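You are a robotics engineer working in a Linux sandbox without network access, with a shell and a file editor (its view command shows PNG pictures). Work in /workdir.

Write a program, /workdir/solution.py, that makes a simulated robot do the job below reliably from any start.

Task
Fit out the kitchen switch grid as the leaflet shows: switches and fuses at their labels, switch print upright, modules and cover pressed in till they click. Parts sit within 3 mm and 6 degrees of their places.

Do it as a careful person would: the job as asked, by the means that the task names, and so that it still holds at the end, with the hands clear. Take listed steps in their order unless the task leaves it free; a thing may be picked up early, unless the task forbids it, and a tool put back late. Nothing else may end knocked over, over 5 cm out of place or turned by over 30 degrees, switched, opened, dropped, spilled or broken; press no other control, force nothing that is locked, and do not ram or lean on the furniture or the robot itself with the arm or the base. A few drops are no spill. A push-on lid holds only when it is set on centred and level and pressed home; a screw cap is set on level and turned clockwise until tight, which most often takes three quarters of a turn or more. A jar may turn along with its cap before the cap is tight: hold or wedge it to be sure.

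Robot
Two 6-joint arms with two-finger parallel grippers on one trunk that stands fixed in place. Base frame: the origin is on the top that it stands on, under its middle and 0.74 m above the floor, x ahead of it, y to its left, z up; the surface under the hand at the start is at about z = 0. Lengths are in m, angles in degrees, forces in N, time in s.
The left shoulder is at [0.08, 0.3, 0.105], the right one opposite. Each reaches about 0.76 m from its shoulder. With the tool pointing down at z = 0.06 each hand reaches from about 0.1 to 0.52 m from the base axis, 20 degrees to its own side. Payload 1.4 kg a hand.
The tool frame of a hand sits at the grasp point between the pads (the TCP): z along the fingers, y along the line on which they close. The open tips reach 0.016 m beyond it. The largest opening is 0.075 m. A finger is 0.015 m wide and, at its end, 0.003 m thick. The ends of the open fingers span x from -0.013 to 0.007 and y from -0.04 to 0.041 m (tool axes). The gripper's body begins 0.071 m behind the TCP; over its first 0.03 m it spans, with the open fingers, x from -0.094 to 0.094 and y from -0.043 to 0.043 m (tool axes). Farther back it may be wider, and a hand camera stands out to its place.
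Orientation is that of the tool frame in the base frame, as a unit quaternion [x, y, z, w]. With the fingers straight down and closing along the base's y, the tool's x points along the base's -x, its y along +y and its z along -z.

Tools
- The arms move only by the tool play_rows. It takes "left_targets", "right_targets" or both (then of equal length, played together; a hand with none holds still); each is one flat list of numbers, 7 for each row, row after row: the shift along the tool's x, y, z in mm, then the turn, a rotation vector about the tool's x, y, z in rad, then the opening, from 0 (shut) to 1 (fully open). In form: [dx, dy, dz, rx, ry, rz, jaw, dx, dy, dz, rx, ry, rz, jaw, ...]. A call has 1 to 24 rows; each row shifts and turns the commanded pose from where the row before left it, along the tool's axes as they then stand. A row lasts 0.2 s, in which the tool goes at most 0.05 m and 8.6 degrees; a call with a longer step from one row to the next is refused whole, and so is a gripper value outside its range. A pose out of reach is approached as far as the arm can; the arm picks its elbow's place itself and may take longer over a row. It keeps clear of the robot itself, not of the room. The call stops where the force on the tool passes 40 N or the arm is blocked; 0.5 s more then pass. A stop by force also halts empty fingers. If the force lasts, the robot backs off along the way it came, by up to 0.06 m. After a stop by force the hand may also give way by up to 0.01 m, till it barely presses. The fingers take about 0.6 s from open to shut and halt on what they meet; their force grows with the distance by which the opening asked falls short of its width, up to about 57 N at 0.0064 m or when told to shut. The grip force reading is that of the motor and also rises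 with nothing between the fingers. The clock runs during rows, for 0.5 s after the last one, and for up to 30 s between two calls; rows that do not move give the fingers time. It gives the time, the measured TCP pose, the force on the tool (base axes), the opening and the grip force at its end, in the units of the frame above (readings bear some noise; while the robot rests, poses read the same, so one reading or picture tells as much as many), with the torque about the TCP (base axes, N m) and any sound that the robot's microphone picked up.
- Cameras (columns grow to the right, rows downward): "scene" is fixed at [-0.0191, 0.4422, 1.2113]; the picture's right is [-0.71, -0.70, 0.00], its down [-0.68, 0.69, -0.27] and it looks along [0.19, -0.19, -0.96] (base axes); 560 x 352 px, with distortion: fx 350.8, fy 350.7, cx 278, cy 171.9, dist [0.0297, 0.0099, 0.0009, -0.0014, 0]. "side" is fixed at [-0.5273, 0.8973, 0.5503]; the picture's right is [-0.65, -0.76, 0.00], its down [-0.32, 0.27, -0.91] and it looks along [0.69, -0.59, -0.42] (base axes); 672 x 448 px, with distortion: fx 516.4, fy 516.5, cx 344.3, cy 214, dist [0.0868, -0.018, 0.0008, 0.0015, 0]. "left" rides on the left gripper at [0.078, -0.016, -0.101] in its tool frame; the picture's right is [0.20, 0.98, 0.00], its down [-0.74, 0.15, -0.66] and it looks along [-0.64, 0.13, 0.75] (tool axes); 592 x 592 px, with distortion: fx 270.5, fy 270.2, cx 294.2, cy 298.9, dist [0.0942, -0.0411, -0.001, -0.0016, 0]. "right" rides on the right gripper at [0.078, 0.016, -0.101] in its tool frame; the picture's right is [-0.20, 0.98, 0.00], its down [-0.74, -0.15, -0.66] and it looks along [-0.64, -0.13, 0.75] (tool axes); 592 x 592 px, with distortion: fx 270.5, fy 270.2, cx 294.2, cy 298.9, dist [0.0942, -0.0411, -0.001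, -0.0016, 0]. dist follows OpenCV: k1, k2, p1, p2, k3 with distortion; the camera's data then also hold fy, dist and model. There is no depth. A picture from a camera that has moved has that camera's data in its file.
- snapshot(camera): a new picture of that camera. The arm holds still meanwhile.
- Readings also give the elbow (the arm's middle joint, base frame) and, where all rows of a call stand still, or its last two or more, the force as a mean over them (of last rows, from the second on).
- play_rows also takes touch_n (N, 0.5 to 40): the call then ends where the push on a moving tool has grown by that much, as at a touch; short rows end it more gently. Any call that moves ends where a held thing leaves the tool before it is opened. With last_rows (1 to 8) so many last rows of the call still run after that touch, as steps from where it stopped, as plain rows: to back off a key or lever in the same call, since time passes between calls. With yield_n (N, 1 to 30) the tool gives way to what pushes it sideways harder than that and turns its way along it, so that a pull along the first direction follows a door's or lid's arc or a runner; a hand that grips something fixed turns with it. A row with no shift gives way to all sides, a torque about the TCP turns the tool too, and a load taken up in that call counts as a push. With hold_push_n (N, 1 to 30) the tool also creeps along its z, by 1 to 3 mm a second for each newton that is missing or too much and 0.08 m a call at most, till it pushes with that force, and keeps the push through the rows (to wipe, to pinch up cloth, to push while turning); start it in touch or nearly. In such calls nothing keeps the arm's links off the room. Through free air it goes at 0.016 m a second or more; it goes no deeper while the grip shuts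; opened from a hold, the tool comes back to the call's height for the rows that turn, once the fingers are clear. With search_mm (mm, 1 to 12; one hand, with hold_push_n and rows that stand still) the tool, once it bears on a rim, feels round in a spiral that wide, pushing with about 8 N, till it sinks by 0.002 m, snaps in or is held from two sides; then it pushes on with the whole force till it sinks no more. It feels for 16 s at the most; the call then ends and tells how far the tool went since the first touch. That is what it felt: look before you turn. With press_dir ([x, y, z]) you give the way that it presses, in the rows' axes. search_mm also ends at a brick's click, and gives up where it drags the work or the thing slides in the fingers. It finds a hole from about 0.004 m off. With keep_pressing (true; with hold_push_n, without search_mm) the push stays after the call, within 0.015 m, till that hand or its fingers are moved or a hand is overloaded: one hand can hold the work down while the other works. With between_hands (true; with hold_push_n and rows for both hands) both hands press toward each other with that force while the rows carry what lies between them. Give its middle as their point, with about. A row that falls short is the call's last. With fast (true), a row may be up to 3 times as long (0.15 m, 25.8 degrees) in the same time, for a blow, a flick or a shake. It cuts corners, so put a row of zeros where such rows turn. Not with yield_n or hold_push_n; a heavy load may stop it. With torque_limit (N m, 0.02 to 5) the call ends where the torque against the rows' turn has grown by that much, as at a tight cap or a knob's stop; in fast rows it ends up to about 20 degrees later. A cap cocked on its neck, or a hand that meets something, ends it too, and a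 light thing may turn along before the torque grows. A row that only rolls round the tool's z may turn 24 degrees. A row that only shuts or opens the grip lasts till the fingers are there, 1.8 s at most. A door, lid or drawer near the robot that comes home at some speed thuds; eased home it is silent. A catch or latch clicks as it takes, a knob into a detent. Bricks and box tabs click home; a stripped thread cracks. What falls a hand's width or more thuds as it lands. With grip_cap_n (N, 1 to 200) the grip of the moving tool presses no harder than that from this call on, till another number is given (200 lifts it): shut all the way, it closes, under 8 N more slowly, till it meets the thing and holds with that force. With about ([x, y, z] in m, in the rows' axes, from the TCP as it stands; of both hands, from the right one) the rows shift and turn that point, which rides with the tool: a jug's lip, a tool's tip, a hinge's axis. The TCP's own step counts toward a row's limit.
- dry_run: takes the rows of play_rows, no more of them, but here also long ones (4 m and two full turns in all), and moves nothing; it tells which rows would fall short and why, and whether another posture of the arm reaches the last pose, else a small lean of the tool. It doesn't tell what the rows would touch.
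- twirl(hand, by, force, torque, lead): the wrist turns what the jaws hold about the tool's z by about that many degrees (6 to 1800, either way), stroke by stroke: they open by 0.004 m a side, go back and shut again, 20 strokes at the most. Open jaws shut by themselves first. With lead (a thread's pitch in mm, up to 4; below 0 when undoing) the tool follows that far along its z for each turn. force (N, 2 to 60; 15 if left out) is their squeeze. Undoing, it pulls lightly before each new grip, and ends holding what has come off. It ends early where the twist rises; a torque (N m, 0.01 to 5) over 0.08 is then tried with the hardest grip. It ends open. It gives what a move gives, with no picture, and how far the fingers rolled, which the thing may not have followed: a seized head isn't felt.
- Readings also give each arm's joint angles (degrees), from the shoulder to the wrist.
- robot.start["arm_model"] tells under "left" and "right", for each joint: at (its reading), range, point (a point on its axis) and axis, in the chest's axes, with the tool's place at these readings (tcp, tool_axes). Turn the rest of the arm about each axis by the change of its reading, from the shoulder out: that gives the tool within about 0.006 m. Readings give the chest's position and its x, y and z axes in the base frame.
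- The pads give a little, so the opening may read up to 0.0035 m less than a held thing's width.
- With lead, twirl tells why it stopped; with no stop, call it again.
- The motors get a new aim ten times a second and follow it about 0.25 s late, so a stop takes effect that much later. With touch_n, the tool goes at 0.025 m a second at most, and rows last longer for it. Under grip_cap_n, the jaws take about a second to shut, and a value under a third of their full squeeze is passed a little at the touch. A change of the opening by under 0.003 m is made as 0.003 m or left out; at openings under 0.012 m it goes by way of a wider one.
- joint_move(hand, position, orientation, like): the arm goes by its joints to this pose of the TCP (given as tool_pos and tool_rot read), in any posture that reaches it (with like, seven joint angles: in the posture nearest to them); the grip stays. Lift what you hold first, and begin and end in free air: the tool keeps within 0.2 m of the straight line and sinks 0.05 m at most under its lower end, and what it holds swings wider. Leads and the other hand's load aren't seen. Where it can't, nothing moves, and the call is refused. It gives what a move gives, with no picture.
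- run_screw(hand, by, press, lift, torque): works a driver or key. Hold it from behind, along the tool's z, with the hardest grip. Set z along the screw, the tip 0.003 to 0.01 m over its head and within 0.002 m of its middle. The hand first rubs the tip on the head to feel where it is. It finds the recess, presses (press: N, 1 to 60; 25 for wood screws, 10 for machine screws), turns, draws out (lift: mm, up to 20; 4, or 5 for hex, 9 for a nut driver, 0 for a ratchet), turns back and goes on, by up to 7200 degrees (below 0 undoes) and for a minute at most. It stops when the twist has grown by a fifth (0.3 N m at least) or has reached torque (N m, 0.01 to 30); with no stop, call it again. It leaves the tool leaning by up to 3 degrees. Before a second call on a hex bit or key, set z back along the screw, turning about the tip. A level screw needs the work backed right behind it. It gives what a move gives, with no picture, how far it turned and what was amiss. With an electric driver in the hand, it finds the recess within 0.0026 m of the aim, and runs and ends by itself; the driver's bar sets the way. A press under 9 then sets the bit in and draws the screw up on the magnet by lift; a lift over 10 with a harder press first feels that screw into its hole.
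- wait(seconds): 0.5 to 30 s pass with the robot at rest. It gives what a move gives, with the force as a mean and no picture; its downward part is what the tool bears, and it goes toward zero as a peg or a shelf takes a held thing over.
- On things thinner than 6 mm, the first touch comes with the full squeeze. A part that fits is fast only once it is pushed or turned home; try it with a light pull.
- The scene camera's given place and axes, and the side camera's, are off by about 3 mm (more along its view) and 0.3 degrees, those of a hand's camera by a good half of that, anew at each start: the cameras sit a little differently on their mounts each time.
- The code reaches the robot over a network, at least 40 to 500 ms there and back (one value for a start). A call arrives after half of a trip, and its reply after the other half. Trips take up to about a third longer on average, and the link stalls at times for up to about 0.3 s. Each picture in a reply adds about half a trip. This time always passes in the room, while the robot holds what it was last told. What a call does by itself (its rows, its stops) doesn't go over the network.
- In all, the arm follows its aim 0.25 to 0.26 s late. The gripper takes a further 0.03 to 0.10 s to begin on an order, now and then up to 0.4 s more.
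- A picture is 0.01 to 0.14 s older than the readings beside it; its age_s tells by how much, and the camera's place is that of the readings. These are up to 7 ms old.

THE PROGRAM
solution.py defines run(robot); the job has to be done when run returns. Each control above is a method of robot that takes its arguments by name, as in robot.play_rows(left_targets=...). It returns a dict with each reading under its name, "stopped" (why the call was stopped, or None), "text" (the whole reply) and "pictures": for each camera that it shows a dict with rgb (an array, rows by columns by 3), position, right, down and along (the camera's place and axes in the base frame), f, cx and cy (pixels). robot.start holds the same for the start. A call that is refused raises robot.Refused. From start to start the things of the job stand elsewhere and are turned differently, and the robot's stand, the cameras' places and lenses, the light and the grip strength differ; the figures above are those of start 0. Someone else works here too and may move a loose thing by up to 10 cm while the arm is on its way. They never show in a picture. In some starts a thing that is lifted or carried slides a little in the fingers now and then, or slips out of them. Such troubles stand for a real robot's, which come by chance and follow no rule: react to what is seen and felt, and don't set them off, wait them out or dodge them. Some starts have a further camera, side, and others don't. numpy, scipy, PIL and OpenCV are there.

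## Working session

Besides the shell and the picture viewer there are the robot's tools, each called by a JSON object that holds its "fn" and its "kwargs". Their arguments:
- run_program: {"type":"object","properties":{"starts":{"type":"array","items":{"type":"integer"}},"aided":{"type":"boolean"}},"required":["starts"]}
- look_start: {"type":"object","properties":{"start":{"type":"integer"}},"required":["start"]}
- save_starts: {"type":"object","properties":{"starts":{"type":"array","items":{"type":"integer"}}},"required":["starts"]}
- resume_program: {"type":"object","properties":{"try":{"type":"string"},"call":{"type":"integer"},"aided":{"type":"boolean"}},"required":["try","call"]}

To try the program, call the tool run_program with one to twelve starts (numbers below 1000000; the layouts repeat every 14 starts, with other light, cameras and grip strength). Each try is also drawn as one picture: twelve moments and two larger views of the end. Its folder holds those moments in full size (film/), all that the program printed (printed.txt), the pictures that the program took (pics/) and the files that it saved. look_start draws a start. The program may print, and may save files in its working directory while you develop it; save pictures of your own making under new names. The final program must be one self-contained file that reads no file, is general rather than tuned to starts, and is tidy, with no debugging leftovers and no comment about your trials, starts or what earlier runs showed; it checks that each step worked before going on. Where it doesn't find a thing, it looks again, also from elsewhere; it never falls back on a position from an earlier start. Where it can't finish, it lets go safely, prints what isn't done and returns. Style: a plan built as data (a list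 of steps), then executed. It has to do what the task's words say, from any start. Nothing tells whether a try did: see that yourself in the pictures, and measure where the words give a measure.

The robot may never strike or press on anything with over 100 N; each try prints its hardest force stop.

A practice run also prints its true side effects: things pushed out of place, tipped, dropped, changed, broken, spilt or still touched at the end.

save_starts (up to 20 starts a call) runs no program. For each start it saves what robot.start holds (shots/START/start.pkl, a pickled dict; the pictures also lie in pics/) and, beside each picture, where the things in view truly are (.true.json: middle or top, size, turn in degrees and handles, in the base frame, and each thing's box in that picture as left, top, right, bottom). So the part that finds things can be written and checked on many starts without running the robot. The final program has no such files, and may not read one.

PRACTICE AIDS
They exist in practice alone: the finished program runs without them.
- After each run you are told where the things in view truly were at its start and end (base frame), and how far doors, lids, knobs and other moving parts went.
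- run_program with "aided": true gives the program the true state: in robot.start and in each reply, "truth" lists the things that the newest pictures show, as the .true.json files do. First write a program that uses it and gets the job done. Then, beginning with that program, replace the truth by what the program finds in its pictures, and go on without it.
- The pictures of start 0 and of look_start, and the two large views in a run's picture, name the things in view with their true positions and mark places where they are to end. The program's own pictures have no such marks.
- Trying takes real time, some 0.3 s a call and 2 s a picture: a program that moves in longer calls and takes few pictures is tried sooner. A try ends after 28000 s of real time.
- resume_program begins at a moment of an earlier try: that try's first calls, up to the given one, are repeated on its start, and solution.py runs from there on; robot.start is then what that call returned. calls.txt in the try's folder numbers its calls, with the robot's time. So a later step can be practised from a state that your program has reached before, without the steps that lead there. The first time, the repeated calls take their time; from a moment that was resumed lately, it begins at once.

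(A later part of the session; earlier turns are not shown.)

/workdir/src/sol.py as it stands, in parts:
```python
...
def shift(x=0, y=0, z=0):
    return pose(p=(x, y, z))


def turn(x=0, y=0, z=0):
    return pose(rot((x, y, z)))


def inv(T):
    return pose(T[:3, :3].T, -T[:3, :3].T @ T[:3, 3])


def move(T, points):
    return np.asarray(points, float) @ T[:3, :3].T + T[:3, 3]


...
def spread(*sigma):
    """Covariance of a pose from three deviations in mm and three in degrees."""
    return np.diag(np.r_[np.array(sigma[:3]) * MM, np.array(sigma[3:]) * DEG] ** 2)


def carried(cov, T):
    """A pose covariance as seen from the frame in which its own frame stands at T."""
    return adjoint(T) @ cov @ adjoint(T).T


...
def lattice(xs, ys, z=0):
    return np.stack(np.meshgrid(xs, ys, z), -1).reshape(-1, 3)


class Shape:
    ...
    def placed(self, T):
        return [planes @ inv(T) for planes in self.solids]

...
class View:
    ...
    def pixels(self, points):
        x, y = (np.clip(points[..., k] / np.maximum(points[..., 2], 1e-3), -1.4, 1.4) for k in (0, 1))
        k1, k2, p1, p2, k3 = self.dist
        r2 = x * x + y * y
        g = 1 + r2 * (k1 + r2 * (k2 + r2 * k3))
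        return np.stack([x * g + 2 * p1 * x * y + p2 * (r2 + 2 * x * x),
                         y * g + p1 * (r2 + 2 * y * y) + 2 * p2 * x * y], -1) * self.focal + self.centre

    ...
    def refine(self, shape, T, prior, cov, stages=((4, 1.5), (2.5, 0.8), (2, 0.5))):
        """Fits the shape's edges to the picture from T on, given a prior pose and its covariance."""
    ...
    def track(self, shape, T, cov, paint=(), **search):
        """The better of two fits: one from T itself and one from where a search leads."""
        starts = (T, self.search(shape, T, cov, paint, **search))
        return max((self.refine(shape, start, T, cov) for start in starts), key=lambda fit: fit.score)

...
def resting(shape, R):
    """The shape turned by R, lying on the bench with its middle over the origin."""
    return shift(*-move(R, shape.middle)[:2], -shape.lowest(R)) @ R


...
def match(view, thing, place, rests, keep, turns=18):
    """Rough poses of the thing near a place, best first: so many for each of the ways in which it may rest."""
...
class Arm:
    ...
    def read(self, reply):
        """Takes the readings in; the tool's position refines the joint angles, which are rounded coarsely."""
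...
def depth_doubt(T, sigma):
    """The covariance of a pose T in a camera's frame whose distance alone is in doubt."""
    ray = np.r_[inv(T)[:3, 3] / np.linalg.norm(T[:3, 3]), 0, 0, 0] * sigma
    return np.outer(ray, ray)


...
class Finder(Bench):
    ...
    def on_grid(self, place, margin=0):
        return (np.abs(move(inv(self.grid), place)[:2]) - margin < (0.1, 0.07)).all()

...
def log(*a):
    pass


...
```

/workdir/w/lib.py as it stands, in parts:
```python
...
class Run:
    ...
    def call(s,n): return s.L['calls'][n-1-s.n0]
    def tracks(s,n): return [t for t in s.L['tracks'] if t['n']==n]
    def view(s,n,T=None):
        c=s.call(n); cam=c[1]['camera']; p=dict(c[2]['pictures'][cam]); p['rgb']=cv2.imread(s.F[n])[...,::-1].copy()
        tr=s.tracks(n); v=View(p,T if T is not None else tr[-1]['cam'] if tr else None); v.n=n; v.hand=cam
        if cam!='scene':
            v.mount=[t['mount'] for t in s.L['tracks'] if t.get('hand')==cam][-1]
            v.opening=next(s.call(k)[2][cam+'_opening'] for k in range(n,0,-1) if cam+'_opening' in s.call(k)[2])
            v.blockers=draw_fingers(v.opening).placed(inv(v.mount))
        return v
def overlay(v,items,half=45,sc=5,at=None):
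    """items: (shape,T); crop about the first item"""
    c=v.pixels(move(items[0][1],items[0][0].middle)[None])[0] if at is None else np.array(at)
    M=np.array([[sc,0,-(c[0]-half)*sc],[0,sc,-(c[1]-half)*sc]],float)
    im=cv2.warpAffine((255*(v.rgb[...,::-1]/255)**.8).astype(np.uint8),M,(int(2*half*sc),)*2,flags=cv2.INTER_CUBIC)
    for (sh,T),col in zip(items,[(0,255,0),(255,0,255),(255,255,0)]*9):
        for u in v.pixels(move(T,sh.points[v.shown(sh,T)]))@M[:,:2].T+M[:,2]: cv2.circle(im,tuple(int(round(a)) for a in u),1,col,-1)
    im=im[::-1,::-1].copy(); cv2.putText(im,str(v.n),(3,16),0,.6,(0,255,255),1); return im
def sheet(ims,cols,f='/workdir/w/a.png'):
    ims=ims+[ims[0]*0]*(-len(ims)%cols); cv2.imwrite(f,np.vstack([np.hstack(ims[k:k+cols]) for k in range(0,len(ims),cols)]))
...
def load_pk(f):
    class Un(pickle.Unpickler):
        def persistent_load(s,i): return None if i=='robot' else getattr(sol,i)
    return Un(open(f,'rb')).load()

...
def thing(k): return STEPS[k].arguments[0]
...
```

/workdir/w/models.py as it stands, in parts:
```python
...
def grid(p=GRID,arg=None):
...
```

{"fn": "run_program", "kwargs": {"starts": [1,2,3,4,8,12], "aided": true}}

```text
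start 1: the program ran to its end; ended at 682 s after 362 calls; force stops 0; side effects: none; picture: runs/041_start1/film.png
truly, at the start (base frame, m): thirteen amp fuse carrier middle [0.197, -0.149, 0.023], turned -151.0 degrees; three amp fuse carrier middle [0.128, -0.121, 0.023], turned -151.0 degrees; three amp fuse carrier middle [0.237, -0.127, 0.023], turned -151.0 degrees; thirteen amp fuse carrier middle [0.208, -0.076, 0.023], turned -151.0 degrees; five amp fuse carrier middle [0.168, -0.099, 0.023], turned -151.0 degrees; thirteen amp fuse carrier middle [0.156, -0.172, 0.023], turned -151.0 degrees; locking frame middle [0.418, 0.538, 0.018], turned -82.0 degrees; oven switch module middle [0.291, 0.548, 0.019], turned -98.0 degrees; hob switch module middle [0.192, 0.499, 0.019], turned -95.0 degrees; hood switch module middle [0.289, 0.644, 0.019], turned -93.0 degrees; microwave switch module middle [0.124, 0.524, 0.019], turned -111.0 degrees; fridge switch module middle [0.099, 0.464, 0.019], turned -94.0 degrees; washer switch module middle [0.258, 0.505, 0.019], turned -91.0 degrees; fuse module middle [0.112, 0.142, 0.017], turned -118.0 degrees; fuse module middle [0.155, 0.057, 0.017], turned -110.0 degrees; fuse module middle [0.217, 0.006, 0.017], turned -81.0 degrees
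truly, at the end (base frame, m): thirteen amp fuse carrier middle [0.268, 0.062, 0.007], turned 100.0 degrees; three amp fuse carrier middle [0.128, -0.121, 0.023], turned -151.0 degrees; three amp fuse carrier middle [0.487, 0.279, 0.007], turned -23.0 degrees; thirteen amp fuse carrier middle [0.231, 0.287, 0.053], turned -90.0 degrees; five amp fuse carrier middle [0.168, -0.099, 0.023], turned -151.0 degrees; thirteen amp fuse carrier middle [0.157, -0.172, 0.023], turned -151.0 degrees; locking frame middle [0.418, 0.538, 0.018], turned -82.0 degrees; oven switch module middle [0.299, 0.365, 0.044], turned -89.0 degrees; hob switch module middle [0.192, 0.499, 0.019], turned -95.0 degrees; hood switch module middle [0.299, 0.313, 0.044], turned -90.0 degrees; microwave switch module middle [0.299, 0.287, 0.043], turned -90.0 degrees; fridge switch module middle [0.295, 0.261, 0.054], turned -90.0 degrees; washer switch module middle [0.258, 0.505, 0.019], turned -91.0 degrees; fuse module middle [0.237, 0.26, 0.059], turned -91.0 degrees; fuse module middle [0.155, 0.057, 0.017], turned -110.0 degrees; fuse module middle [0.217, 0.006, 0.017], turned -81.0 degrees

start 2: the program ran to its end; ended at 804 s after 410 calls; force stops 0; side effects: sg fuse0 is still touched; picture: runs/041_start2/film.png
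truly, at the start (base frame, m): thirteen amp fuse carrier middle [0.196, -0.225, 0.023], turned -176.0 degrees; three amp fuse carrier middle [0.146, -0.17, 0.023], turned -176.0 degrees; three amp fuse carrier middle [0.242, -0.222, 0.023], turned -176.0 degrees; thirteen amp fuse carrier middle [0.238, -0.164, 0.023], turned -176.0 degrees; five amp fuse carrier middle [0.192, -0.167, 0.023], turned -176.0 degrees; thirteen amp fuse carrier middle [0.15, -0.228, 0.023], turned -176.0 degrees; locking frame middle [0.43, 0.517, 0.018], turned -84.0 degrees; oven switch module middle [0.262, 0.456, 0.019], turned -81.0 degrees; hob switch module middle [0.194, 0.386, 0.019], turned -124.0 degrees; hood switch module middle [0.289, 0.55, 0.019], turned -78.0 degrees; microwave switch module middle [0.08, 0.469, 0.019], turned -114.0 degrees; fridge switch module middle [0.152, 0.463, 0.019], turned -105.0 degrees; washer switch module middle [0.418, 0.372, 0.019], turned -77.0 degrees; fuse module middle [0.163, 0.015, 0.017], turned -101.0 degrees; fuse module middle [0.124, -0.056, 0.017], turned -45.0 degrees; fuse module middle [0.197, -0.099, 0.017], turned -99.0 degrees
truly, at the end (base frame, m): thirteen amp fuse carrier middle [0.441, -0.396, 0.28], turned 78.0 degrees; three amp fuse carrier middle [0.147, -0.171, 0.023], turned -176.0 degrees; three amp fuse carrier middle [0.243, -0.222, 0.023], turned -175.0 degrees; thirteen amp fuse carrier middle [0.325, -0.076, 0.015], turned 127.0 degrees; five amp fuse carrier middle [0.231, 0.161, 0.053], turned 90.0 degrees; thirteen amp fuse carrier middle [0.151, -0.229, 0.023], turned -176.0 degrees; locking frame middle [0.43, 0.517, 0.018], turned -84.0 degrees; oven switch module middle [0.299, 0.265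, 0.044], turned -90.0 degrees; hob switch module middle [0.194, 0.386, 0.019], turned -124.0 degrees; hood switch module middle [0.289, 0.55, 0.019], turned -78.0 degrees; microwave switch module middle [0.299, 0.187, 0.043], turned -90.0 degrees; fridge switch module middle [0.299, 0.161, 0.044], turned -90.0 degrees; washer switch module middle [0.3, 0.135, 0.054], turned -90.0 degrees; fuse module middle [0.163, 0.015, 0.017], turned -101.0 degrees; fuse module middle [0.124, -0.056, 0.017], turned -45.0 degrees; fuse module middle [0.253, 0.197, 0.056], turned -99.0 degrees
Could not yet fit the microwave switch: the microwave switch is no longer where it was

start 3: the program ran to its end; ended at 947 s after 498 calls; force stops 0; side effects: none; picture: runs/041_start3/film.png
truly, at the start (base frame, m): thirteen amp fuse carrier middle [0.264, -0.434, 0.023], turned -178.0 degrees; three amp fuse carrier middle [0.216, -0.377, 0.023], turned -178.0 degrees; three amp fuse carrier middle [0.31, -0.433, 0.023], turned -178.0 degrees; thirteen amp fuse carrier middle [0.308, -0.375, 0.023], turned -178.0 degrees; five amp fuse carrier middle [0.262, -0.376, 0.023], turned -178.0 degrees; thirteen amp fuse carrier middle [0.218, -0.435, 0.023], turned -178.0 degrees; locking frame middle [0.419, 0.237, 0.018], turned -103.0 degrees; oven switch module middle [0.262, 0.251, 0.019], turned -80.0 degrees; hob switch module middle [0.12, 0.184, 0.019], turned -132.0 degrees; hood switch module middle [0.285, 0.327, 0.019], turned -103.0 degrees; microwave switch module middle [0.17, 0.3, 0.019], turned -71.0 degrees; fridge switch module middle [0.214, 0.167, 0.019], turned -74.0 degrees; washer switch module middle [0.282, 0.17, 0.019], turned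 -86.0 degrees; fuse module middle [0.104, -0.061, 0.017], turned -91.0 degrees; fuse module middle [0.138, -0.162, 0.017], turned -67.0 degrees; fuse module middle [0.178, -0.293, 0.017], turned -114.0 degrees
truly, at the end (base frame, m): thirteen amp fuse carrier middle [0.263, -0.434, 0.023], turned -178.0 degrees; three amp fuse carrier middle [0.231, 0.013, 0.053], turned -90.0 degrees; three amp fuse carrier middle [0.301, -0.038, 0.046], turned -97.0 degrees; thirteen amp fuse carrier middle [0.308, -0.375, 0.023], turned -178.0 degrees; five amp fuse carrier middle [0.262, -0.376, 0.023], turned -178.0 degrees; thirteen amp fuse carrier middle [0.233, -0.218, 0.007], turned -66.0 degrees; locking frame middle [0.419, 0.237, 0.018], turned -103.0 degrees; oven switch module middle [0.299, 0.064, 0.059], turned -89.0 degrees; hob switch module middle [0.299, 0.039, 0.043], turned -90.0 degrees; hood switch module middle [0.299, 0.013, 0.043], turned -90.0 degrees; microwave switch module middle [0.299, -0.013, 0.043], turned -90.0 degrees; fridge switch module middle [0.214, 0.167, 0.019], turned -74.0 degrees; washer switch module middle [0.282, 0.17, 0.019], turned -86.0 degrees; fuse module middle [0.231, -0.013, 0.041], turned -90.0 degrees; fuse module middle [0.138, -0.162, 0.017], turned -67.0 degrees; fuse module middle [0.264, -0.027, 0.061], turned -3.0 degrees

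start 4: the program ran to its end; ended at 671 s after 386 calls; force stops 0; side effects: none; picture: runs/041_start4/film.png
truly, at the start (base frame, m): thirteen amp fuse carrier middle [0.185, -0.646, 0.023], turned -147.0 degrees; three amp fuse carrier middle [0.114, -0.622, 0.023], turned -147.0 degrees; three amp fuse carrier middle [0.223, -0.621, 0.023], turned -147.0 degrees; thirteen amp fuse carrier middle [0.192, -0.572, 0.023], turned -147.0 degrees; five amp fuse carrier middle [0.153, -0.597, 0.023], turned -147.0 degrees; thirteen amp fuse carrier middle [0.146, -0.671, 0.023], turned -147.0 degrees; locking frame middle [0.407, 0.097, 0.018], turned -92.0 degrees; oven switch module middle [0.279, 0.056, 0.019], turned -93.0 degrees; hob switch module middle [0.12, -0.055, 0.019], turned -124.0 degrees; hood switch module middle [0.275, 0.124, 0.019], turned -89.0 degrees; microwave switch module middle [0.194, 0.115, 0.019], turned -74.0 degrees; fridge switch module middle [0.216, 0.0, 0.019], turned -72.0 degrees; washer switch module middle [0.407, -0.089, 0.019], turned -118.0 degrees; fuse module middle [0.143, -0.353, 0.017], turned -79.0 degrees; fuse module middle [0.107, -0.436, 0.017], turned -63.0 degrees; fuse module middle [0.085, -0.496, 0.017], turned -118.0 degrees
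truly, at the end (base frame, m): thirteen amp fuse carrier middle [0.185, -0.645, 0.023], turned -146.0 degrees; three amp fuse carrier middle [0.114, -0.622, 0.023], turned -146.0 degrees; three amp fuse carrier middle [0.231, -0.161, 0.053], turned 90.0 degrees; thirteen amp fuse carrier middle [0.191, -0.571, 0.023], turned -146.0 degrees; five amp fuse carrier middle [0.153, -0.597, 0.023], turned -146.0 degrees; thirteen amp fuse carrier middle [0.146, -0.67, 0.023], turned -146.0 degrees; locking frame middle [0.407, 0.097, 0.018], turned -92.0 degrees; oven switch module middle [0.299, -0.135, 0.043], turned -90.0 degrees; hob switch module middle [0.299, -0.161, 0.044], turned -90.0 degrees; hood switch module middle [0.299, -0.187, 0.043], turned -90.0 degrees; microwave switch module middle [0.194, 0.115, 0.019], turned -74.0 degrees; fridge switch module middle [0.216, 0.0, 0.019], turned -72.0 degrees; washer switch module middle [0.407, -0.089, 0.019], turned -118.0 degrees; fuse module middle [0.231, -0.135, 0.041], turned -90.0 degrees; fuse module middle [0.107, -0.436, 0.017], turned -63.0 degrees; fuse module middle [0.085, -0.496, 0.017], turned -118.0 degrees
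Could not yet fit the hood switch: the hood switch is no longer where it was
py", line 1168, in look
    self.travel(arm, goal)
    ~~~~~~~~~~~^^^^^^^^^^^
  File "/workdir/src/sol.py", line 1135, in travel
    arm.follow(path + [goal])
    ~~~~~~~~~~^^^^^^^^^^^^^^^
  File "/workdir/src/sol.py", line 938, in follow
    self.play(aims)
    ~~~~~~~~~^^^^^^
  File "/workdir/src/harness.py", line 66, in play
    if not STATE['armed'] or len(aims)<6: return _play(arm,aims)
                                                 ~~~~~^^^^^^^^^^
  File "/workdir/src/sol.py", line 928, in play
    raise Trouble(reply["stopped"] or "the arm fell short")
sol.Trouble: the arm fell short

start 8: the program ran to its end; ended at 839 s after 399 calls; force stops 0; side effects: none; picture: runs/041_start8/film.png
truly, at the start (base frame, m): thirteen amp fuse carrier middle [0.242, -0.665, 0.023], turned -178.0 degrees; three amp fuse carrier middle [0.194, -0.609, 0.023], turned -178.0 degrees; three amp fuse carrier middle [0.288, -0.663, 0.023], turned -178.0 degrees; thirteen amp fuse carrier middle [0.286, -0.605, 0.023], turned -178.0 degrees; five amp fuse carrier middle [0.24, -0.607, 0.023], turned -178.0 degrees; thirteen amp fuse carrier middle [0.196, -0.667, 0.023], turned -178.0 degrees; locking frame middle [0.486, 0.081, 0.018], turned -77.0 degrees; oven switch module middle [0.305, 0.044, 0.019], turned -72.0 degrees; hob switch module middle [0.161, -0.044, 0.019], turned -65.0 degrees; hood switch module middle [0.273, 0.131, 0.019], turned -100.0 degrees; microwave switch module middle [0.092, -0.024, 0.019], turned -40.0 degrees; fridge switch module middle [0.147, 0.047, 0.019], turned -85.0 degrees; washer switch module middle [0.295, -0.021, 0.019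], turned -78.0 degrees; fuse module middle [0.144, -0.388, 0.017], turned -74.0 degrees; fuse module middle [0.124, -0.461, 0.017], turned -86.0 degrees; fuse module middle [0.185, -0.537, 0.017], turned -98.0 degrees
truly, at the end (base frame, m): thirteen amp fuse carrier middle [0.15, -0.27, 0.007], turned -75.0 degrees; three amp fuse carrier middle [0.231, -0.161, 0.053], turned -90.0 degrees; three amp fuse carrier middle [0.288, -0.663, 0.023], turned -178.0 degrees; thirteen amp fuse carrier middle [0.286, -0.605, 0.023], turned -178.0 degrees; five amp fuse carrier middle [0.24, -0.606, 0.023], turned -178.0 degrees; thirteen amp fuse carrier middle [0.084, -0.166, 0.015], turned 112.0 degrees; locking frame middle [0.486, 0.081, 0.018], turned -77.0 degrees; oven switch module middle [0.299, -0.135, 0.043], turned -89.0 degrees; hob switch module middle [0.161, -0.044, 0.019], turned -65.0 degrees; hood switch module middle [0.484, -0.12, 0.019], turned -89.0 degrees; microwave switch module middle [0.299, -0.213, 0.044], turned -90.0 degrees; fridge switch module middle [0.147, 0.047, 0.019], turned -85.0 degrees; washer switch module middle [0.299, -0.265, 0.044], turned -90.0 degrees; fuse module middle [0.231, -0.161, 0.041], turned 90.0 degrees; fuse module middle [0.231, -0.213, 0.042], turned 90.0 degrees; fuse module middle [0.185, -0.537, 0.017], turned -98.0 degrees

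start 12: the program ran to its end; ended at 829 s after 383 calls; force stops 0; side effects: none; picture: runs/041_start12/film.png
truly, at the start (base frame, m): thirteen amp fuse carrier middle [0.232, -0.156, 0.023], turned 176.0 degrees; three amp fuse carrier middle [0.19, -0.095, 0.023], turned 176.0 degrees; three amp fuse carrier middle [0.277, -0.16, 0.023], turned 176.0 degrees; thirteen amp fuse carrier middle [0.282, -0.102, 0.023], turned 176.0 degrees; five amp fuse carrier middle [0.236, -0.098, 0.023], turned 176.0 degrees; thirteen amp fuse carrier middle [0.186, -0.152, 0.023], turned 176.0 degrees; locking frame middle [0.476, 0.59, 0.018], turned -56.0 degrees; oven switch module middle [0.272, 0.554, 0.019], turned -59.0 degrees; hob switch module middle [0.172, 0.485, 0.019], turned -96.0 degrees; hood switch module middle [0.272, 0.631, 0.019], turned -84.0 degrees; microwave switch module middle [0.123, 0.54, 0.019], turned -97.0 degrees; fridge switch module middle [0.097, 0.434, 0.019], turned -114.0 degrees; washer switch module middle [0.246, 0.493, 0.019], turned -73.0 degrees; fuse module middle [0.127, 0.178, 0.017], turned -92.0 degrees; fuse module middle [0.138, 0.11, 0.017], turned -55.0 degrees; fuse module middle [0.124, 0.044, 0.017], turned -87.0 degrees
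truly, at the end (base frame, m): thirteen amp fuse carrier middle [0.232, -0.156, 0.023], turned 175.0 degrees; three amp fuse carrier middle [0.231, 0.339, 0.053], turned 90.0 degrees; three amp fuse carrier middle [0.277, -0.159, 0.023], turned 175.0 degrees; thirteen amp fuse carrier middle [0.282, -0.102, 0.023], turned 175.0 degrees; five amp fuse carrier middle [0.266, 0.233, 0.064], turned 162.0 degrees; thirteen amp fuse carrier middle [0.269, 0.286, 0.052], turned -2.0 degrees; locking frame middle [0.476, 0.59, 0.018], turned -56.0 degrees; oven switch module middle [0.299, 0.365, 0.044], turned -90.0 degrees; hob switch module middle [0.172, 0.485, 0.019], turned -96.0 degrees; hood switch module middle [0.299, 0.313, 0.043], turned -90.0 degrees; microwave switch module middle [0.311, 0.276, 0.065], turned 173.0 degrees; fridge switch module middle [0.097, 0.434, 0.019], turned -114.0 degrees; washer switch module middle [0.299, 0.235, 0.043], turned -90.0 degrees; fuse module middle [0.235, 0.24, 0.056], turned -110.0 degrees; fuse module middle [0.138, 0.11, 0.017], turned -55.0 degrees; fuse module middle [0.231, 0.287, 0.041], turned 90.0 degrees
```

```bash
cd /workdir; for d in runs/041*; do echo == $d; grep -E 'fit \[|PRACTICE|TROUBLE|GRIDVIEW' $d/log.txt | sed 's/np.int64//g' | cut -c1-150; done; cd w; cat > t21.py <<'E'
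from lib import *
import re
ims=[]
for st in (1,2,3,12):
    r=Run(41,st); txt=open(r.dir+'/log.txt').read()
    ns=[int(x) for x in re.findall(r'GRIDVIEW \d+ (\d+)',txt)][-3:]
    for n in ns:
        v=r.view(n); t=r.tracks(n)[-1]
        c=v.pixels(t['T'][:3,3][None])[0]
        ims.append(overlay(v,[],170,1.3,at=c)[:330])
sheet(ims,3)
E
python t21.py
```

```text
== runs/041_start1
[244] fit [0, (1), (3), (4), (7), (10), (12), (16)] drops [(5), (8), (14), (18)]
[261] PRACTICE DROP 5 20 [303.57 257.04 113.86] in grid frame [44.29 34.8  68.6 ]
[261] TROUBLE dropped for practice
[266] GRIDVIEW 5 266 0
[269] GRIDVIEW 5 269 80
[273] GRIDVIEW 5 273 -80
[289] PRACTICE DROP 14 22 [316.56 286.57 141.63] in grid frame [14.63 47.82 96.24]
[289] TROUBLE dropped for practice
[294] GRIDVIEW 14 294 0
[297] GRIDVIEW 14 297 80
[301] GRIDVIEW 14 301 -80
[321] PRACTICE DROP 18 19 [250.16 222.53 135.45] in grid frame [ 78.97 -18.35  90.35]
[321] TROUBLE dropped for practice
[326] GRIDVIEW 18 326 0
[329] GRIDVIEW 18 329 80
[333] GRIDVIEW 18 333 -80
[350] PRACTICE DROP 8 15 [237.58 293.89 131.87] in grid frame [  7.7  -31.2   86.61]
[350] TROUBLE dropped for practice
[355] GRIDVIEW 8 355 0
[358] GRIDVIEW 8 358 80
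[362] GRIDVIEW 8 362 -80
== runs/041_start12
[261] fit [0, (1), (3), (6), (7), (8), (10), (14)] drops [(4), (12), (17), (16)]
[281] PRACTICE DROP 16 25 [247.68 278.82 128.21] in grid frame [ 26.31 -21.33  82.41]
[281] TROUBLE dropped for practice
[287] GRIDVIEW 16 287 0
[290] GRIDVIEW 16 290 80
[294] GRIDVIEW 16 294 -80
[314] PRACTICE DROP 12 11 [236.56 242.61 127.97] in grid frame [ 62.37 -32.4   82.35]
[314] TROUBLE dropped for practice
[319] GRIDVIEW 12 319 0
[322] GRIDVIEW 12 322 80
[326] GRIDVIEW 12 326 -80
[343] PRACTICE DROP 4 20 [302.45 289.77 113.33] in grid frame [15.29 33.65 67.61]
[343] TROUBLE dropped for practice
[348] GRIDVIEW 4 348 0
[351] GRIDVIEW 4 351 80
[355] GRIDVIEW 4 355 -80
[371] PRACTICE DROP 17 27 [235.07 262.69 126.22] in grid frame [ 42.18 -33.69  80.63]
[371] TROUBLE dropped for practice
[376] GRIDVIEW 17 376 0
[379] GRIDVIEW 17 379 80
[383] GRIDVIEW 17 383 -80
== runs/041_start2
[57] TROUBLE the microwave switch is no longer where it was
[273] fit [0, (1), (4), (5), (8), (11), (12), (17)] drops [(6), (7), (13), (16)]
[287] PRACTICE DROP 7 17 [240.73 251.38 140.98] in grid frame [-49.17 -20.7   95.7 ]
[287] TROUBLE dropped for practice
[292] GRIDVIEW 7 292 0
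[295] GRIDVIEW 7 295 80
[299] GRIDVIEW 7 299 -80
[315] PRACTICE DROP 6 17 [295.58 139.14 125.69] in grid frame [63.67 33.13 80.32]
[315] TROUBLE dropped for practice
[320] GRIDVIEW 6 320 0
[323] GRIDVIEW 6 323 80
[327] GRIDVIEW 6 327 -80
[343] PRACTICE DROP 16 21 [259.29 118.43 130.89] in grid frame [83.95 -3.38 85.4 ]
[343] TROUBLE dropped for practice
[348] GRIDVIEW 16 348 0
[351] GRIDVIEW 16 351 80
[355] GRIDVIEW 16 355 -80
[397] TROUBLE the 13 A fuse carrier has slid in the fingers
[403] GRIDVIEW 13 403 0
[406] GRIDVIEW 13 406 80
[410] GRIDVIEW 13 410 -80
== runs/041_start3
[340] fit [0, (2), (3), (4), (8), (9), (10), (15)] drops [(1), (7), (14), (16)]
[356] PRACTICE DROP 16 17 [277.01 -69.   129.89] in grid frame [68.24 11.71 84.93]
[356] TROUBLE dropped for practice
[361] GRIDVIEW 16 361 0
[363] GRIDVIEW 16 363 80
[366] GRIDVIEW 16 366 -80
[384] PRACTICE DROP 14 17 [297.61 -28.49 129.8 ] in grid frame [27.75 32.35 84.92]
[384] TROUBLE dropped for practice
[389] GRIDVIEW 14 389 0
[391] GRIDVIEW 14 391 80
[394] GRIDVIEW 14 394 -80
[459] PRACTICE DROP 7 17 [267.96  10.31 133.76] in grid frame [-11.21   2.72  88.99]
[459] TROUBLE dropped for practice
[464] GRIDVIEW 7 464 0
[466] GRIDVIEW 7 466 80
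[469] GRIDVIEW 7 469 -80
[485] PRACTICE DROP 1 13 [298.86  68.11 116.98] in grid frame [-68.92  33.83  72.34]
[485] TROUBLE dropped for practice
[493] GRIDVIEW 1 493 0
[495] GRIDVIEW 1 495 80
[498] GRIDVIEW 1 498 -80
== runs/041_start4
[86] TROUBLE the hood switch is no longer where it was
[364] fit [0, (1), (2), (3), (7), (8), (12), (14)] drops [(6), (9), (15), (4)]
[383] PRACTICE DROP 9 37 [ 294.51 -357.74  131.98] in grid frame [166.88  36.64  87.08]
[383] TROUBLE dropped for practice
== runs/041_start8
[286] fit [0, (1), (4), (6), (7), (8), (10), (14)] drops [(3), (11), (13), (18)]
[303] PRACTICE DROP 13 31 [ 233.7  -134.49  121.56] in grid frame [-64.92 -34.29  76.09]
[303] TROUBLE dropped for practice
[308] GRIDVIEW 13 308 0
[311] GRIDVIEW 13 311 80
[315] GRIDVIEW 13 315 -80
[330] PRACTICE DROP 3 16 [ 311.73 -174.08  138.  ] in grid frame [-25.39  43.75  92.4 ]
[330] TROUBLE dropped for practice
[335] GRIDVIEW 3 335 0
[338] GRIDVIEW 3 338 80
[342] GRIDVIEW 3 342 -80
[358] PRACTICE DROP 18 21 [ 252.22 -276.94  133.6 ] in grid frame [ 77.46 -15.83  88.12]
[358] TROUBLE dropped for practice
[363] GRIDVIEW 18 363 0
[366] GRIDVIEW 18 366 80
[370] GRIDVIEW 18 370 -80
[387] PRACTICE DROP 11 34 [ 233.94 -241.71  116.81] in grid frame [ 42.23 -34.11  71.22]
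[387] TROUBLE dropped for practice
[392] GRIDVIEW 11 392 0
[395] GRIDVIEW 11 395 80
[399] GRIDVIEW 11 399 -80
```

View /workdir/w/a.png

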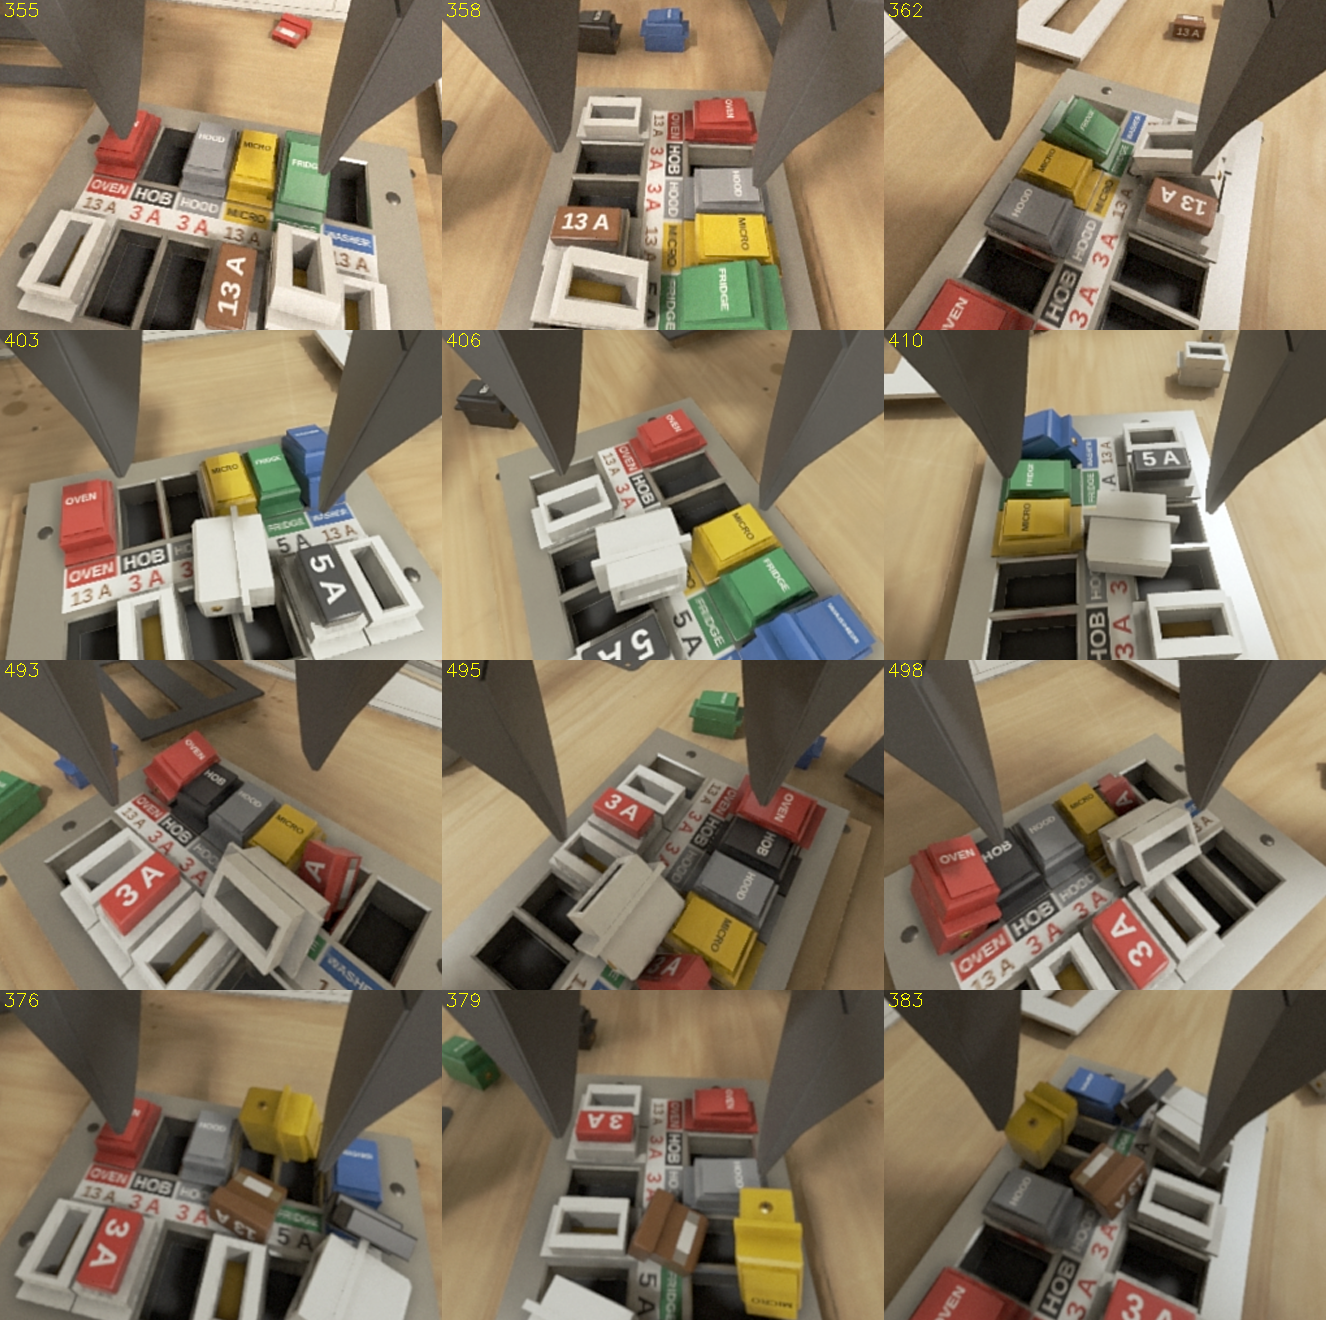

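```bash
cd /workdir/w && python - <<'E'
from lib import *
r=Run(41,4)
for n in range(381,387):
    c=r.call(n); print(n,c[0],{k:(len(v)//7 if 'targets' in k else v) for k,v in c[1].items()}, c[2] if isinstance(c[2],tuple) else (c[2]['stopped'],c[2].get('right_tool_pos'),c[2].get('right_joint angles'),c[2]['text'][:500] if n>=385 else ''))
E
```

```text
381 play_rows {'right_targets': 4} (None, [0.1852, -0.4219, 0.0747], [-52.7, -17.2, 0.0, 130.1, 63.9, 91.6, 43.8], '')
382 play_rows {'right_targets': 24} ('stopped in row 10 (right hand): the held thing left the tool; the commanded pose is now the measured one', [0.2044, -0.3925, 0.1298], [-38.5, -17.0, 0.0, 117.3, 76.3, 91.4, 29.5], '')
383 play_rows {'right_targets': 19} (None, [0.3012, -0.3708, 0.1323], [-13.4, 0.7, 0.0, 101.7, 73.2, 91.0, -13.1], '')
384 play_rows {'right_targets': 1} (None, [0.3013, -0.3708, 0.132], [-13.4, 0.7, 0.0, 101.7, 73.2, 91.0, -13.1], '')
385 play_rows {'right_targets': 15} (None, [0.1489, -0.4639, 0.1618], [-63.2, -11.5, 0.0, 106.1, 82.4, 91.5, 13.2], 't: 669.0\nleft_tool_pos: [0.4224, 0.3928, 0.2991]\nleft_tool_rot: [-0.109, 0.859, 0.063, 0.497]\nleft_contact_force: [-0.2, -0.3, 0.3]\nleft_wrist_torque: [-0.01, -0.05, 0.02]\nleft_opening: 0.075\nleft_finger_force: 0.0\nleft_joint angles: [-14.3, -14.4, 0.0, 95.7, 38.5, 90.1, 0.0]\nleft_elbow: [0.016, 0.289, 0.3611]\nright_tool_pos: [0.1489, -0.4639, 0.1618]\nright_tool_rot: [0.618, 0.785, -0.024, 0.019]\nright_contact_force: [0.2, 2.1, -1.9]\nright_wrist_torque: [-0.08, 0.0, 0.06]\nright_opening: 0.0099\nr')
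386 play_rows {'right_targets': 24} (None, [0.0743, -0.417, 0.1598], [-89.9, -27.3, 0.0, 116.6, 87.3, 91.3, 23.4], 't: 671.1\nleft_tool_pos: [0.4224, 0.3928, 0.2991]\nleft_tool_rot: [-0.109, 0.859, 0.063, 0.497]\nleft_contact_force: [0.2, 0.4, 0.2]\nleft_wrist_torque: [0.04, -0.01, -0.01]\nleft_opening: 0.075\nleft_finger_force: 0.1\nleft_joint angles: [-14.3, -14.4, 0.0, 95.7, 38.5, 90.1, 0.0]\nleft_elbow: [0.016, 0.289, 0.3611]\nright_tool_pos: [0.0743, -0.417, 0.1598]\nright_tool_rot: [0.835, 0.549, -0.025, 0.018]\nright_contact_force: [0.5, -1.4, 0.8]\nright_wrist_torque: [-0.01, 0.01, 0.02]\nright_opening: 0.0747\nrig')
```

```bash
cd /workdir/w && grep -m1 TRUTH ../runs/041_start1/log.txt | cut -c1-400; cat > t22.py <<'E'
from lib import *
import re,time,ast
from multiprocessing import Pool
def samples():
    out=[]
    for st in (1,2,3,8,12):
        d=f'/workdir/runs/041_start{st}'; txt=open(d+'/log.txt').read()
        for f in sorted(glob.glob(d+'/og*.pkl'),key=lambda f:int(f.split('_')[-1][:-4])):
            k=int(f.split('/og')[1][:2]); out.append((st,k,f,[int(x) for x in re.findall(rf'GRIDVIEW {k} (\d+)',txt)]))
    return out
def getviews(st,ns,job):
    r=Run(41,st); vs=[]
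    for n in ns:
        v=r.view(n); t=r.tracks(n)[-1]; v.T=job.grid@inv(t['T']); vs.append(v)
    return r,vs
def truth(r,n,job):
    tr=r.call(n)[2]['truth']; tr=tr['things'] if isinstance(tr,dict) else tr
    return [t for t in tr if job.on_grid(np.array(t['centre']),0.01)]
if __name__=='__main__':
  for st,k,f,ns in samples():
    job=load_pk(f)[0]; r,vs=getviews(st,ns,job)
    T={tuple(t['centre']):t for n in ns for t in truth(r,n,job)}
    key={'switch':thing(k).name.split()[0],'module':'fuse module','carrier':{'13':'thirteen','3':'three','5':'five'}.get(thing(k).name.split()[0])}[thing(k).name.split()[-1]]
    print(st,k,thing(k).name,ns,[(t['centre'],t['tilt']) for t in T.values() if t['name'].startswith(key) and (t['tilt']>2 or t['centre'][2]>(0.055 if k>12 else 0.046))])
E
python t22.py; nproc
```

```text
[273] TRUTH 5 [{"name": "thirteen amp fuse carrier", "centre": [0.196, -0.149, 0.023], "size": [0.016, 0.031, 0.03], "yaw": -150.0, "tilt": 0, "foot_top_z": [0.008, 0.038]}, {"name": "three amp fuse carrier", "centre": [0.128, -0.121, 0.023], "size": [0.016, 0.031, 0.03], "yaw": -150.0, "tilt": 0, "foot_top_z": [0.008, 0.038]}, {"name": "three amp fuse carrier", "centre": [0.237, -0.126, 0.023], "
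1 5 fridge switch [266, 269, 273] [([0.296, 0.261, 0.054], 26)]
1 14 3 A fuse carrier [294, 297, 301] []
1 18 13 A fuse carrier [326, 329, 333] []
1 8 fuse module [355, 358, 362] [([0.237, 0.26, 0.059], 27)]
2 7 fuse module [292, 295, 299] [([0.253, 0.197, 0.056], 84)]
2 6 washer switch [320, 323, 327] [([0.3, 0.135, 0.054], 28)]
2 16 13 A fuse carrier [348, 351, 355] []
2 13 13 A fuse carrier [403, 406, 410] []
3 16 13 A fuse carrier [361, 363, 366] []
3 14 3 A fuse carrier [389, 391, 394] [([0.301, -0.038, 0.046], 56)]
3 7 fuse module [464, 466, 469] [([0.264, -0.027, 0.061], 55)]
3 1 oven switch [493, 495, 498] [([0.299, 0.064, 0.059], 29)]
8 13 13 A fuse carrier [308, 311, 315] []
8 3 hood switch [335, 338, 342] []
8 18 13 A fuse carrier [363, 366, 370] []
8 11 fuse module [392, 395, 399] []
12 16 13 A fuse carrier [287, 290, 294] [([0.255, 0.259, 0.059], 0)]
12 12 fuse module [319, 322, 326] [([0.238, 0.242, 0.056], 83)]
12 4 microwave switch [348, 351, 355] [([0.311, 0.276, 0.065], 79)]
12 17 5 A fuse carrier [376, 379, 383] [([0.266, 0.233, 0.064], 147)]
2
```

```bash
cd /workdir/w && cat > t23.py <<'E'
from t22 import *
TR={(1,5):(296,261,54),(1,8):(237,260,59),(2,7):(253,197,56),(2,6):(300,135,54),(3,14):(301,-38,46),(3,7):(264,-27,61),(3,1):(299,64,59),(12,16):(255,259,59),(12,12):(238,242,56),(12,4):(311,276,65),(12,17):(266,233,64)}
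def inside(job,p,grow):
    p=move(inv(job.grid),p)
    return any((pl[:,:3]@p+pl[:,3]<grow).all() for pl in job.assembly.solids)
def joint(job,vs,form,W):
    sh=form.shape; sc=[]
    for v,doubt in zip(vs[1:]+vs,[spread(3,3,3,10,10,6)]+[spread(1.5,1.5,1.5,4,4,3)]*9):
        v.blockers=v.fingers+job.assembly.placed(inv(v.T)@job.grid@shift(z=-MM))
        f=v.track(sh,inv(v.T)@W,carried(doubt,shift(*sh.middle))+(depth_doubt(inv(vs[0].T)@W,0.008) if not sc else 0),tries=150); W=v.T@f.T; sc.append(f.evidence)
    out=[]
    for v in vs:
        f=v.refine(sh,inv(v.T)@W,inv(v.T)@W,carried(spread(.5,.5,.5,1,1,1),shift(*sh.middle))); out.append((f.score,f.evidence))
    return np.mean(out,0),W
def one(a):
    st,k,f,ns=a; t0=time.time()
    job=load_pk(f)[0]; r,vs=getviews(st,ns,job); th=thing(k); form=th.form; sh=form.shape
    for v in vs: v.fingers=v.blockers
    rests=[shift(z=z*MM)@resting(sh,R) for z,R in [(44,R) for R in [np.eye(4),*form.tumbles]]+[(35,turn(x=27*DEG)),(35,FLIP@turn(x=27*DEG))]]
    cands=[]
    for i,v in enumerate(vs[:2]):
        v.blockers=v.fingers
        step=1.4*sh.radius
        finds=[x for p in move(job.grid,lattice(np.linspace(-.08,.08,int(.16/step)+2),np.linspace(-.045,.045,int(.09/step)+2),0.012)) for x in match(v,th,p,rests,1,12)]
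        finds=sorted(finds,key=lambda x:-x.score)[:150]
        v.blockers=v.fingers+job.assembly.placed(inv(v.T)@job.grid@shift(z=-MM))
        fits=[]
        for x in finds:
            T=inv(v.T)@x.W
            f=v.refine(sh,T,T,carried(spread(2,2,2,6,6,6),shift(*sh.middle))+depth_doubt(T,0.008)); fits.append(f)
        fits=[f for f in sorted(fits,key=lambda f:-f.evidence) if not inside(job,move(v.T@f.T,sh.middle),0.002)][:8]
        cands+=[joint(job,vs[i:]+vs[:i],form,v.T@f.T) for f in fits]
    cands=[c for c in cands if not inside(job,move(c[1],sh.middle),0.002)]
    cands.sort(key=lambda c:-c[0][1])
    tr=TR.get((st,k))
    print(st,k,th.name,'truth',tr,round(time.time()-t0),[(c[0].round(2).tolist(),(move(c[1],sh.middle)/MM).round().tolist(),round(np.arccos(c[1][2,2])/DEG)) for c in cands[:2]],flush=True)
    W=cands[0][1] if cands else shift(*job.grid[:3,3])
    return [overlay(v,[(sh,inv(v.T)@W)],55,2) for v in vs]
if __name__=='__main__':
    S=[s for s in samples() if (s[0],s[1]) in TR or (s[0],s[1]) in ((8,11),(8,3),(8,13))]
    with Pool(2) as p: R=p.map(one,S,1)
    sheet([i for r in R for i in r],6)
E
OMP_NUM_THREADS=1 OPENBLAS_NUM_THREADS=1 timeout 560 python t23.py
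```

```text
1 8 fuse module truth (237, 260, 59) 44 [([0.56, 55.05], [241.0, 262.0, 61.0], 28), ([0.56, 53.96], [241.0, 262.0, 60.0], 26)]
1 5 fridge switch truth (296, 261, 54) 45 [([0.55, 47.6], [299.0, 262.0, 55.0], 26), ([0.55, 47.44], [299.0, 262.0, 55.0], 26)]
2 7 fuse module truth (253, 197, 56) 43 [([0.59, 51.51], [249.0, 199.0, 58.0], 83), ([0.59, 51.42], [249.0, 200.0, 58.0], 82)]
2 6 washer switch truth (300, 135, 54) 45 [([0.48, 39.9], [249.0, 197.0, 58.0], 83), ([0.45, 25.36], [298.0, 137.0, 55.0], 30)]
3 7 fuse module truth (264, -27, 61) 44 [([0.43, 27.54], [296.0, -65.0, 56.0], 172), ([0.43, 27.24], [295.0, -65.0, 56.0], 172)]
3 14 3 A fuse carrier truth (301, -38, 46) 57 [([0.49, 19.3], [295.0, -48.0, 45.0], 158), ([0.4, 18.92], [254.0, -61.0, 60.0], 2)]
3 1 oven switch truth (299, 64, 59) 46 [([0.44, 28.43], [292.0, -65.0, 54.0], 179), ([0.4, 26.77], [296.0, -65.0, 56.0], 168)]
8 13 13 A fuse carrier truth None 55 [([0.38, 16.86], [274.0, -211.0, 62.0], 87), ([0.41, 16.69], [263.0, -250.0, 57.0], 43)]
8 3 hood switch truth None 44 [([0.43, 24.98], [235.0, -239.0, 56.0], 176), ([0.43, 23.47], [236.0, -239.0, 49.0], 164)]
8 11 fuse module truth None 42 [([0.64, 66.01], [236.0, -241.0, 60.0], 20), ([0.64, 66.0], [236.0, -241.0, 60.0], 20)]
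12 16 13 A fuse carrier truth (255, 259, 59) 54 [([0.32, 13.0], [239.0, 319.0, 56.0], 144), ([0.29, 11.67], [266.0, 247.0, 62.0], 24)]
12 12 fuse module truth (238, 242, 56) 42 [([0.28, 17.49], [273.0, 330.0, 53.0], 30), ([0.28, 17.19], [231.0, 315.0, 54.0], 9)]
12 4 microwave switch truth (311, 276, 65) 43 [([0.49, 32.31], [315.0, 280.0, 66.0], 79), ([0.29, 17.25], [291.0, 346.0, 69.0], 16)]
12 17 5 A fuse carrier truth (266, 233, 64) 53 [([0.45, 24.02], [268.0, 237.0, 63.0], 158), ([0.34, 15.87], [238.0, 279.0, 77.0], 164)]
```

```bash
cd /workdir && echo '{}' > cfg.json; ls -d runs/*start44 runs/028*; for d in runs/*start44; do tail -3 $d/log.txt | cut -c1-200; tail -5 $d/printed.txt | cut -c1-200; tail -2 $d/calls.txt; grep -o 'MB [0-9]*' $d/log.txt | tail -1; done; grep -ho 'MB [0-9]*' runs/0{35,36,38,40}*/log.txt | sort -k2 -n | tail -2; grep -h 'end t' runs/0{35,38,40}*/log.txt
```

```text
runs/028_start42
runs/028_start43
runs/028_start44
runs/028_start44
runs/028_start45
runs/028_start46
runs/028_start47
runs/028_start48
runs/028_start49
runs/028_start50
runs/028_start51
runs/028_start52
runs/028_start53
runs/029_start44
[359] === step 13 t 545.1 real 622 fit the oven's 13 A fuse carrier
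[359]   sighted 288 13 A fuse carrier [ 205.41 -232.35   14.38] 0 0.4682 True
[359]   sighted 288 13 A fuse carrier [ 156.73 -235.55   14.36] 0 0.5041 True
360 549.6 s play_rows
361 549.9 s snapshot
[851]   measure grid 851 0.53 [-0.03  0.38  0.07 -0.06 -0.24 -0.07] 
[851] lies 0.76 [ 0.36 -0.28 -0.23  0.71  0.12  0.33]
[853] end t 1479.2 real 2116 cpu 218
Could not yet fit the hob switch: the arm fell short
The grid is fitted out.
852 1478.1 s play_rows
853 1479.2 s play_rows
MB 403
MB 549
MB 549
[803] end t 1511.8 real 2682 cpu 184
[729] end t 1168.2 real 2181 cpu 149
[828] end t 1410.3 real 2567 cpu 267
[906] end t 1608.4 real 2931 cpu 342
[773] end t 1168.5 real 2185 cpu 160
[960] end t 1492.1 real 2754 cpu 231
[805] end t 1283.1 real 2465 cpu 207
[810] end t 1413.7 real 2802 cpu 311
[752] end t 1158.4 real 2221 cpu 196
[989] end t 1401.8 real 2833 cpu 256
[761] end t 1365.6 real 2609 cpu 193
[946] end t 1863.7 real 3577 cpu 397
[747] end t 1323.8 real 2539 cpu 188
[939] end t 1570.7 real 2967 cpu 320
[882] end t 1393.5 real 2700 cpu 225
[721] end t 1308.4 real 2485 cpu 224
[799] end t 1342.8 real 2491 cpu 211
[648] end t 1144.6 real 2185 cpu 174
```

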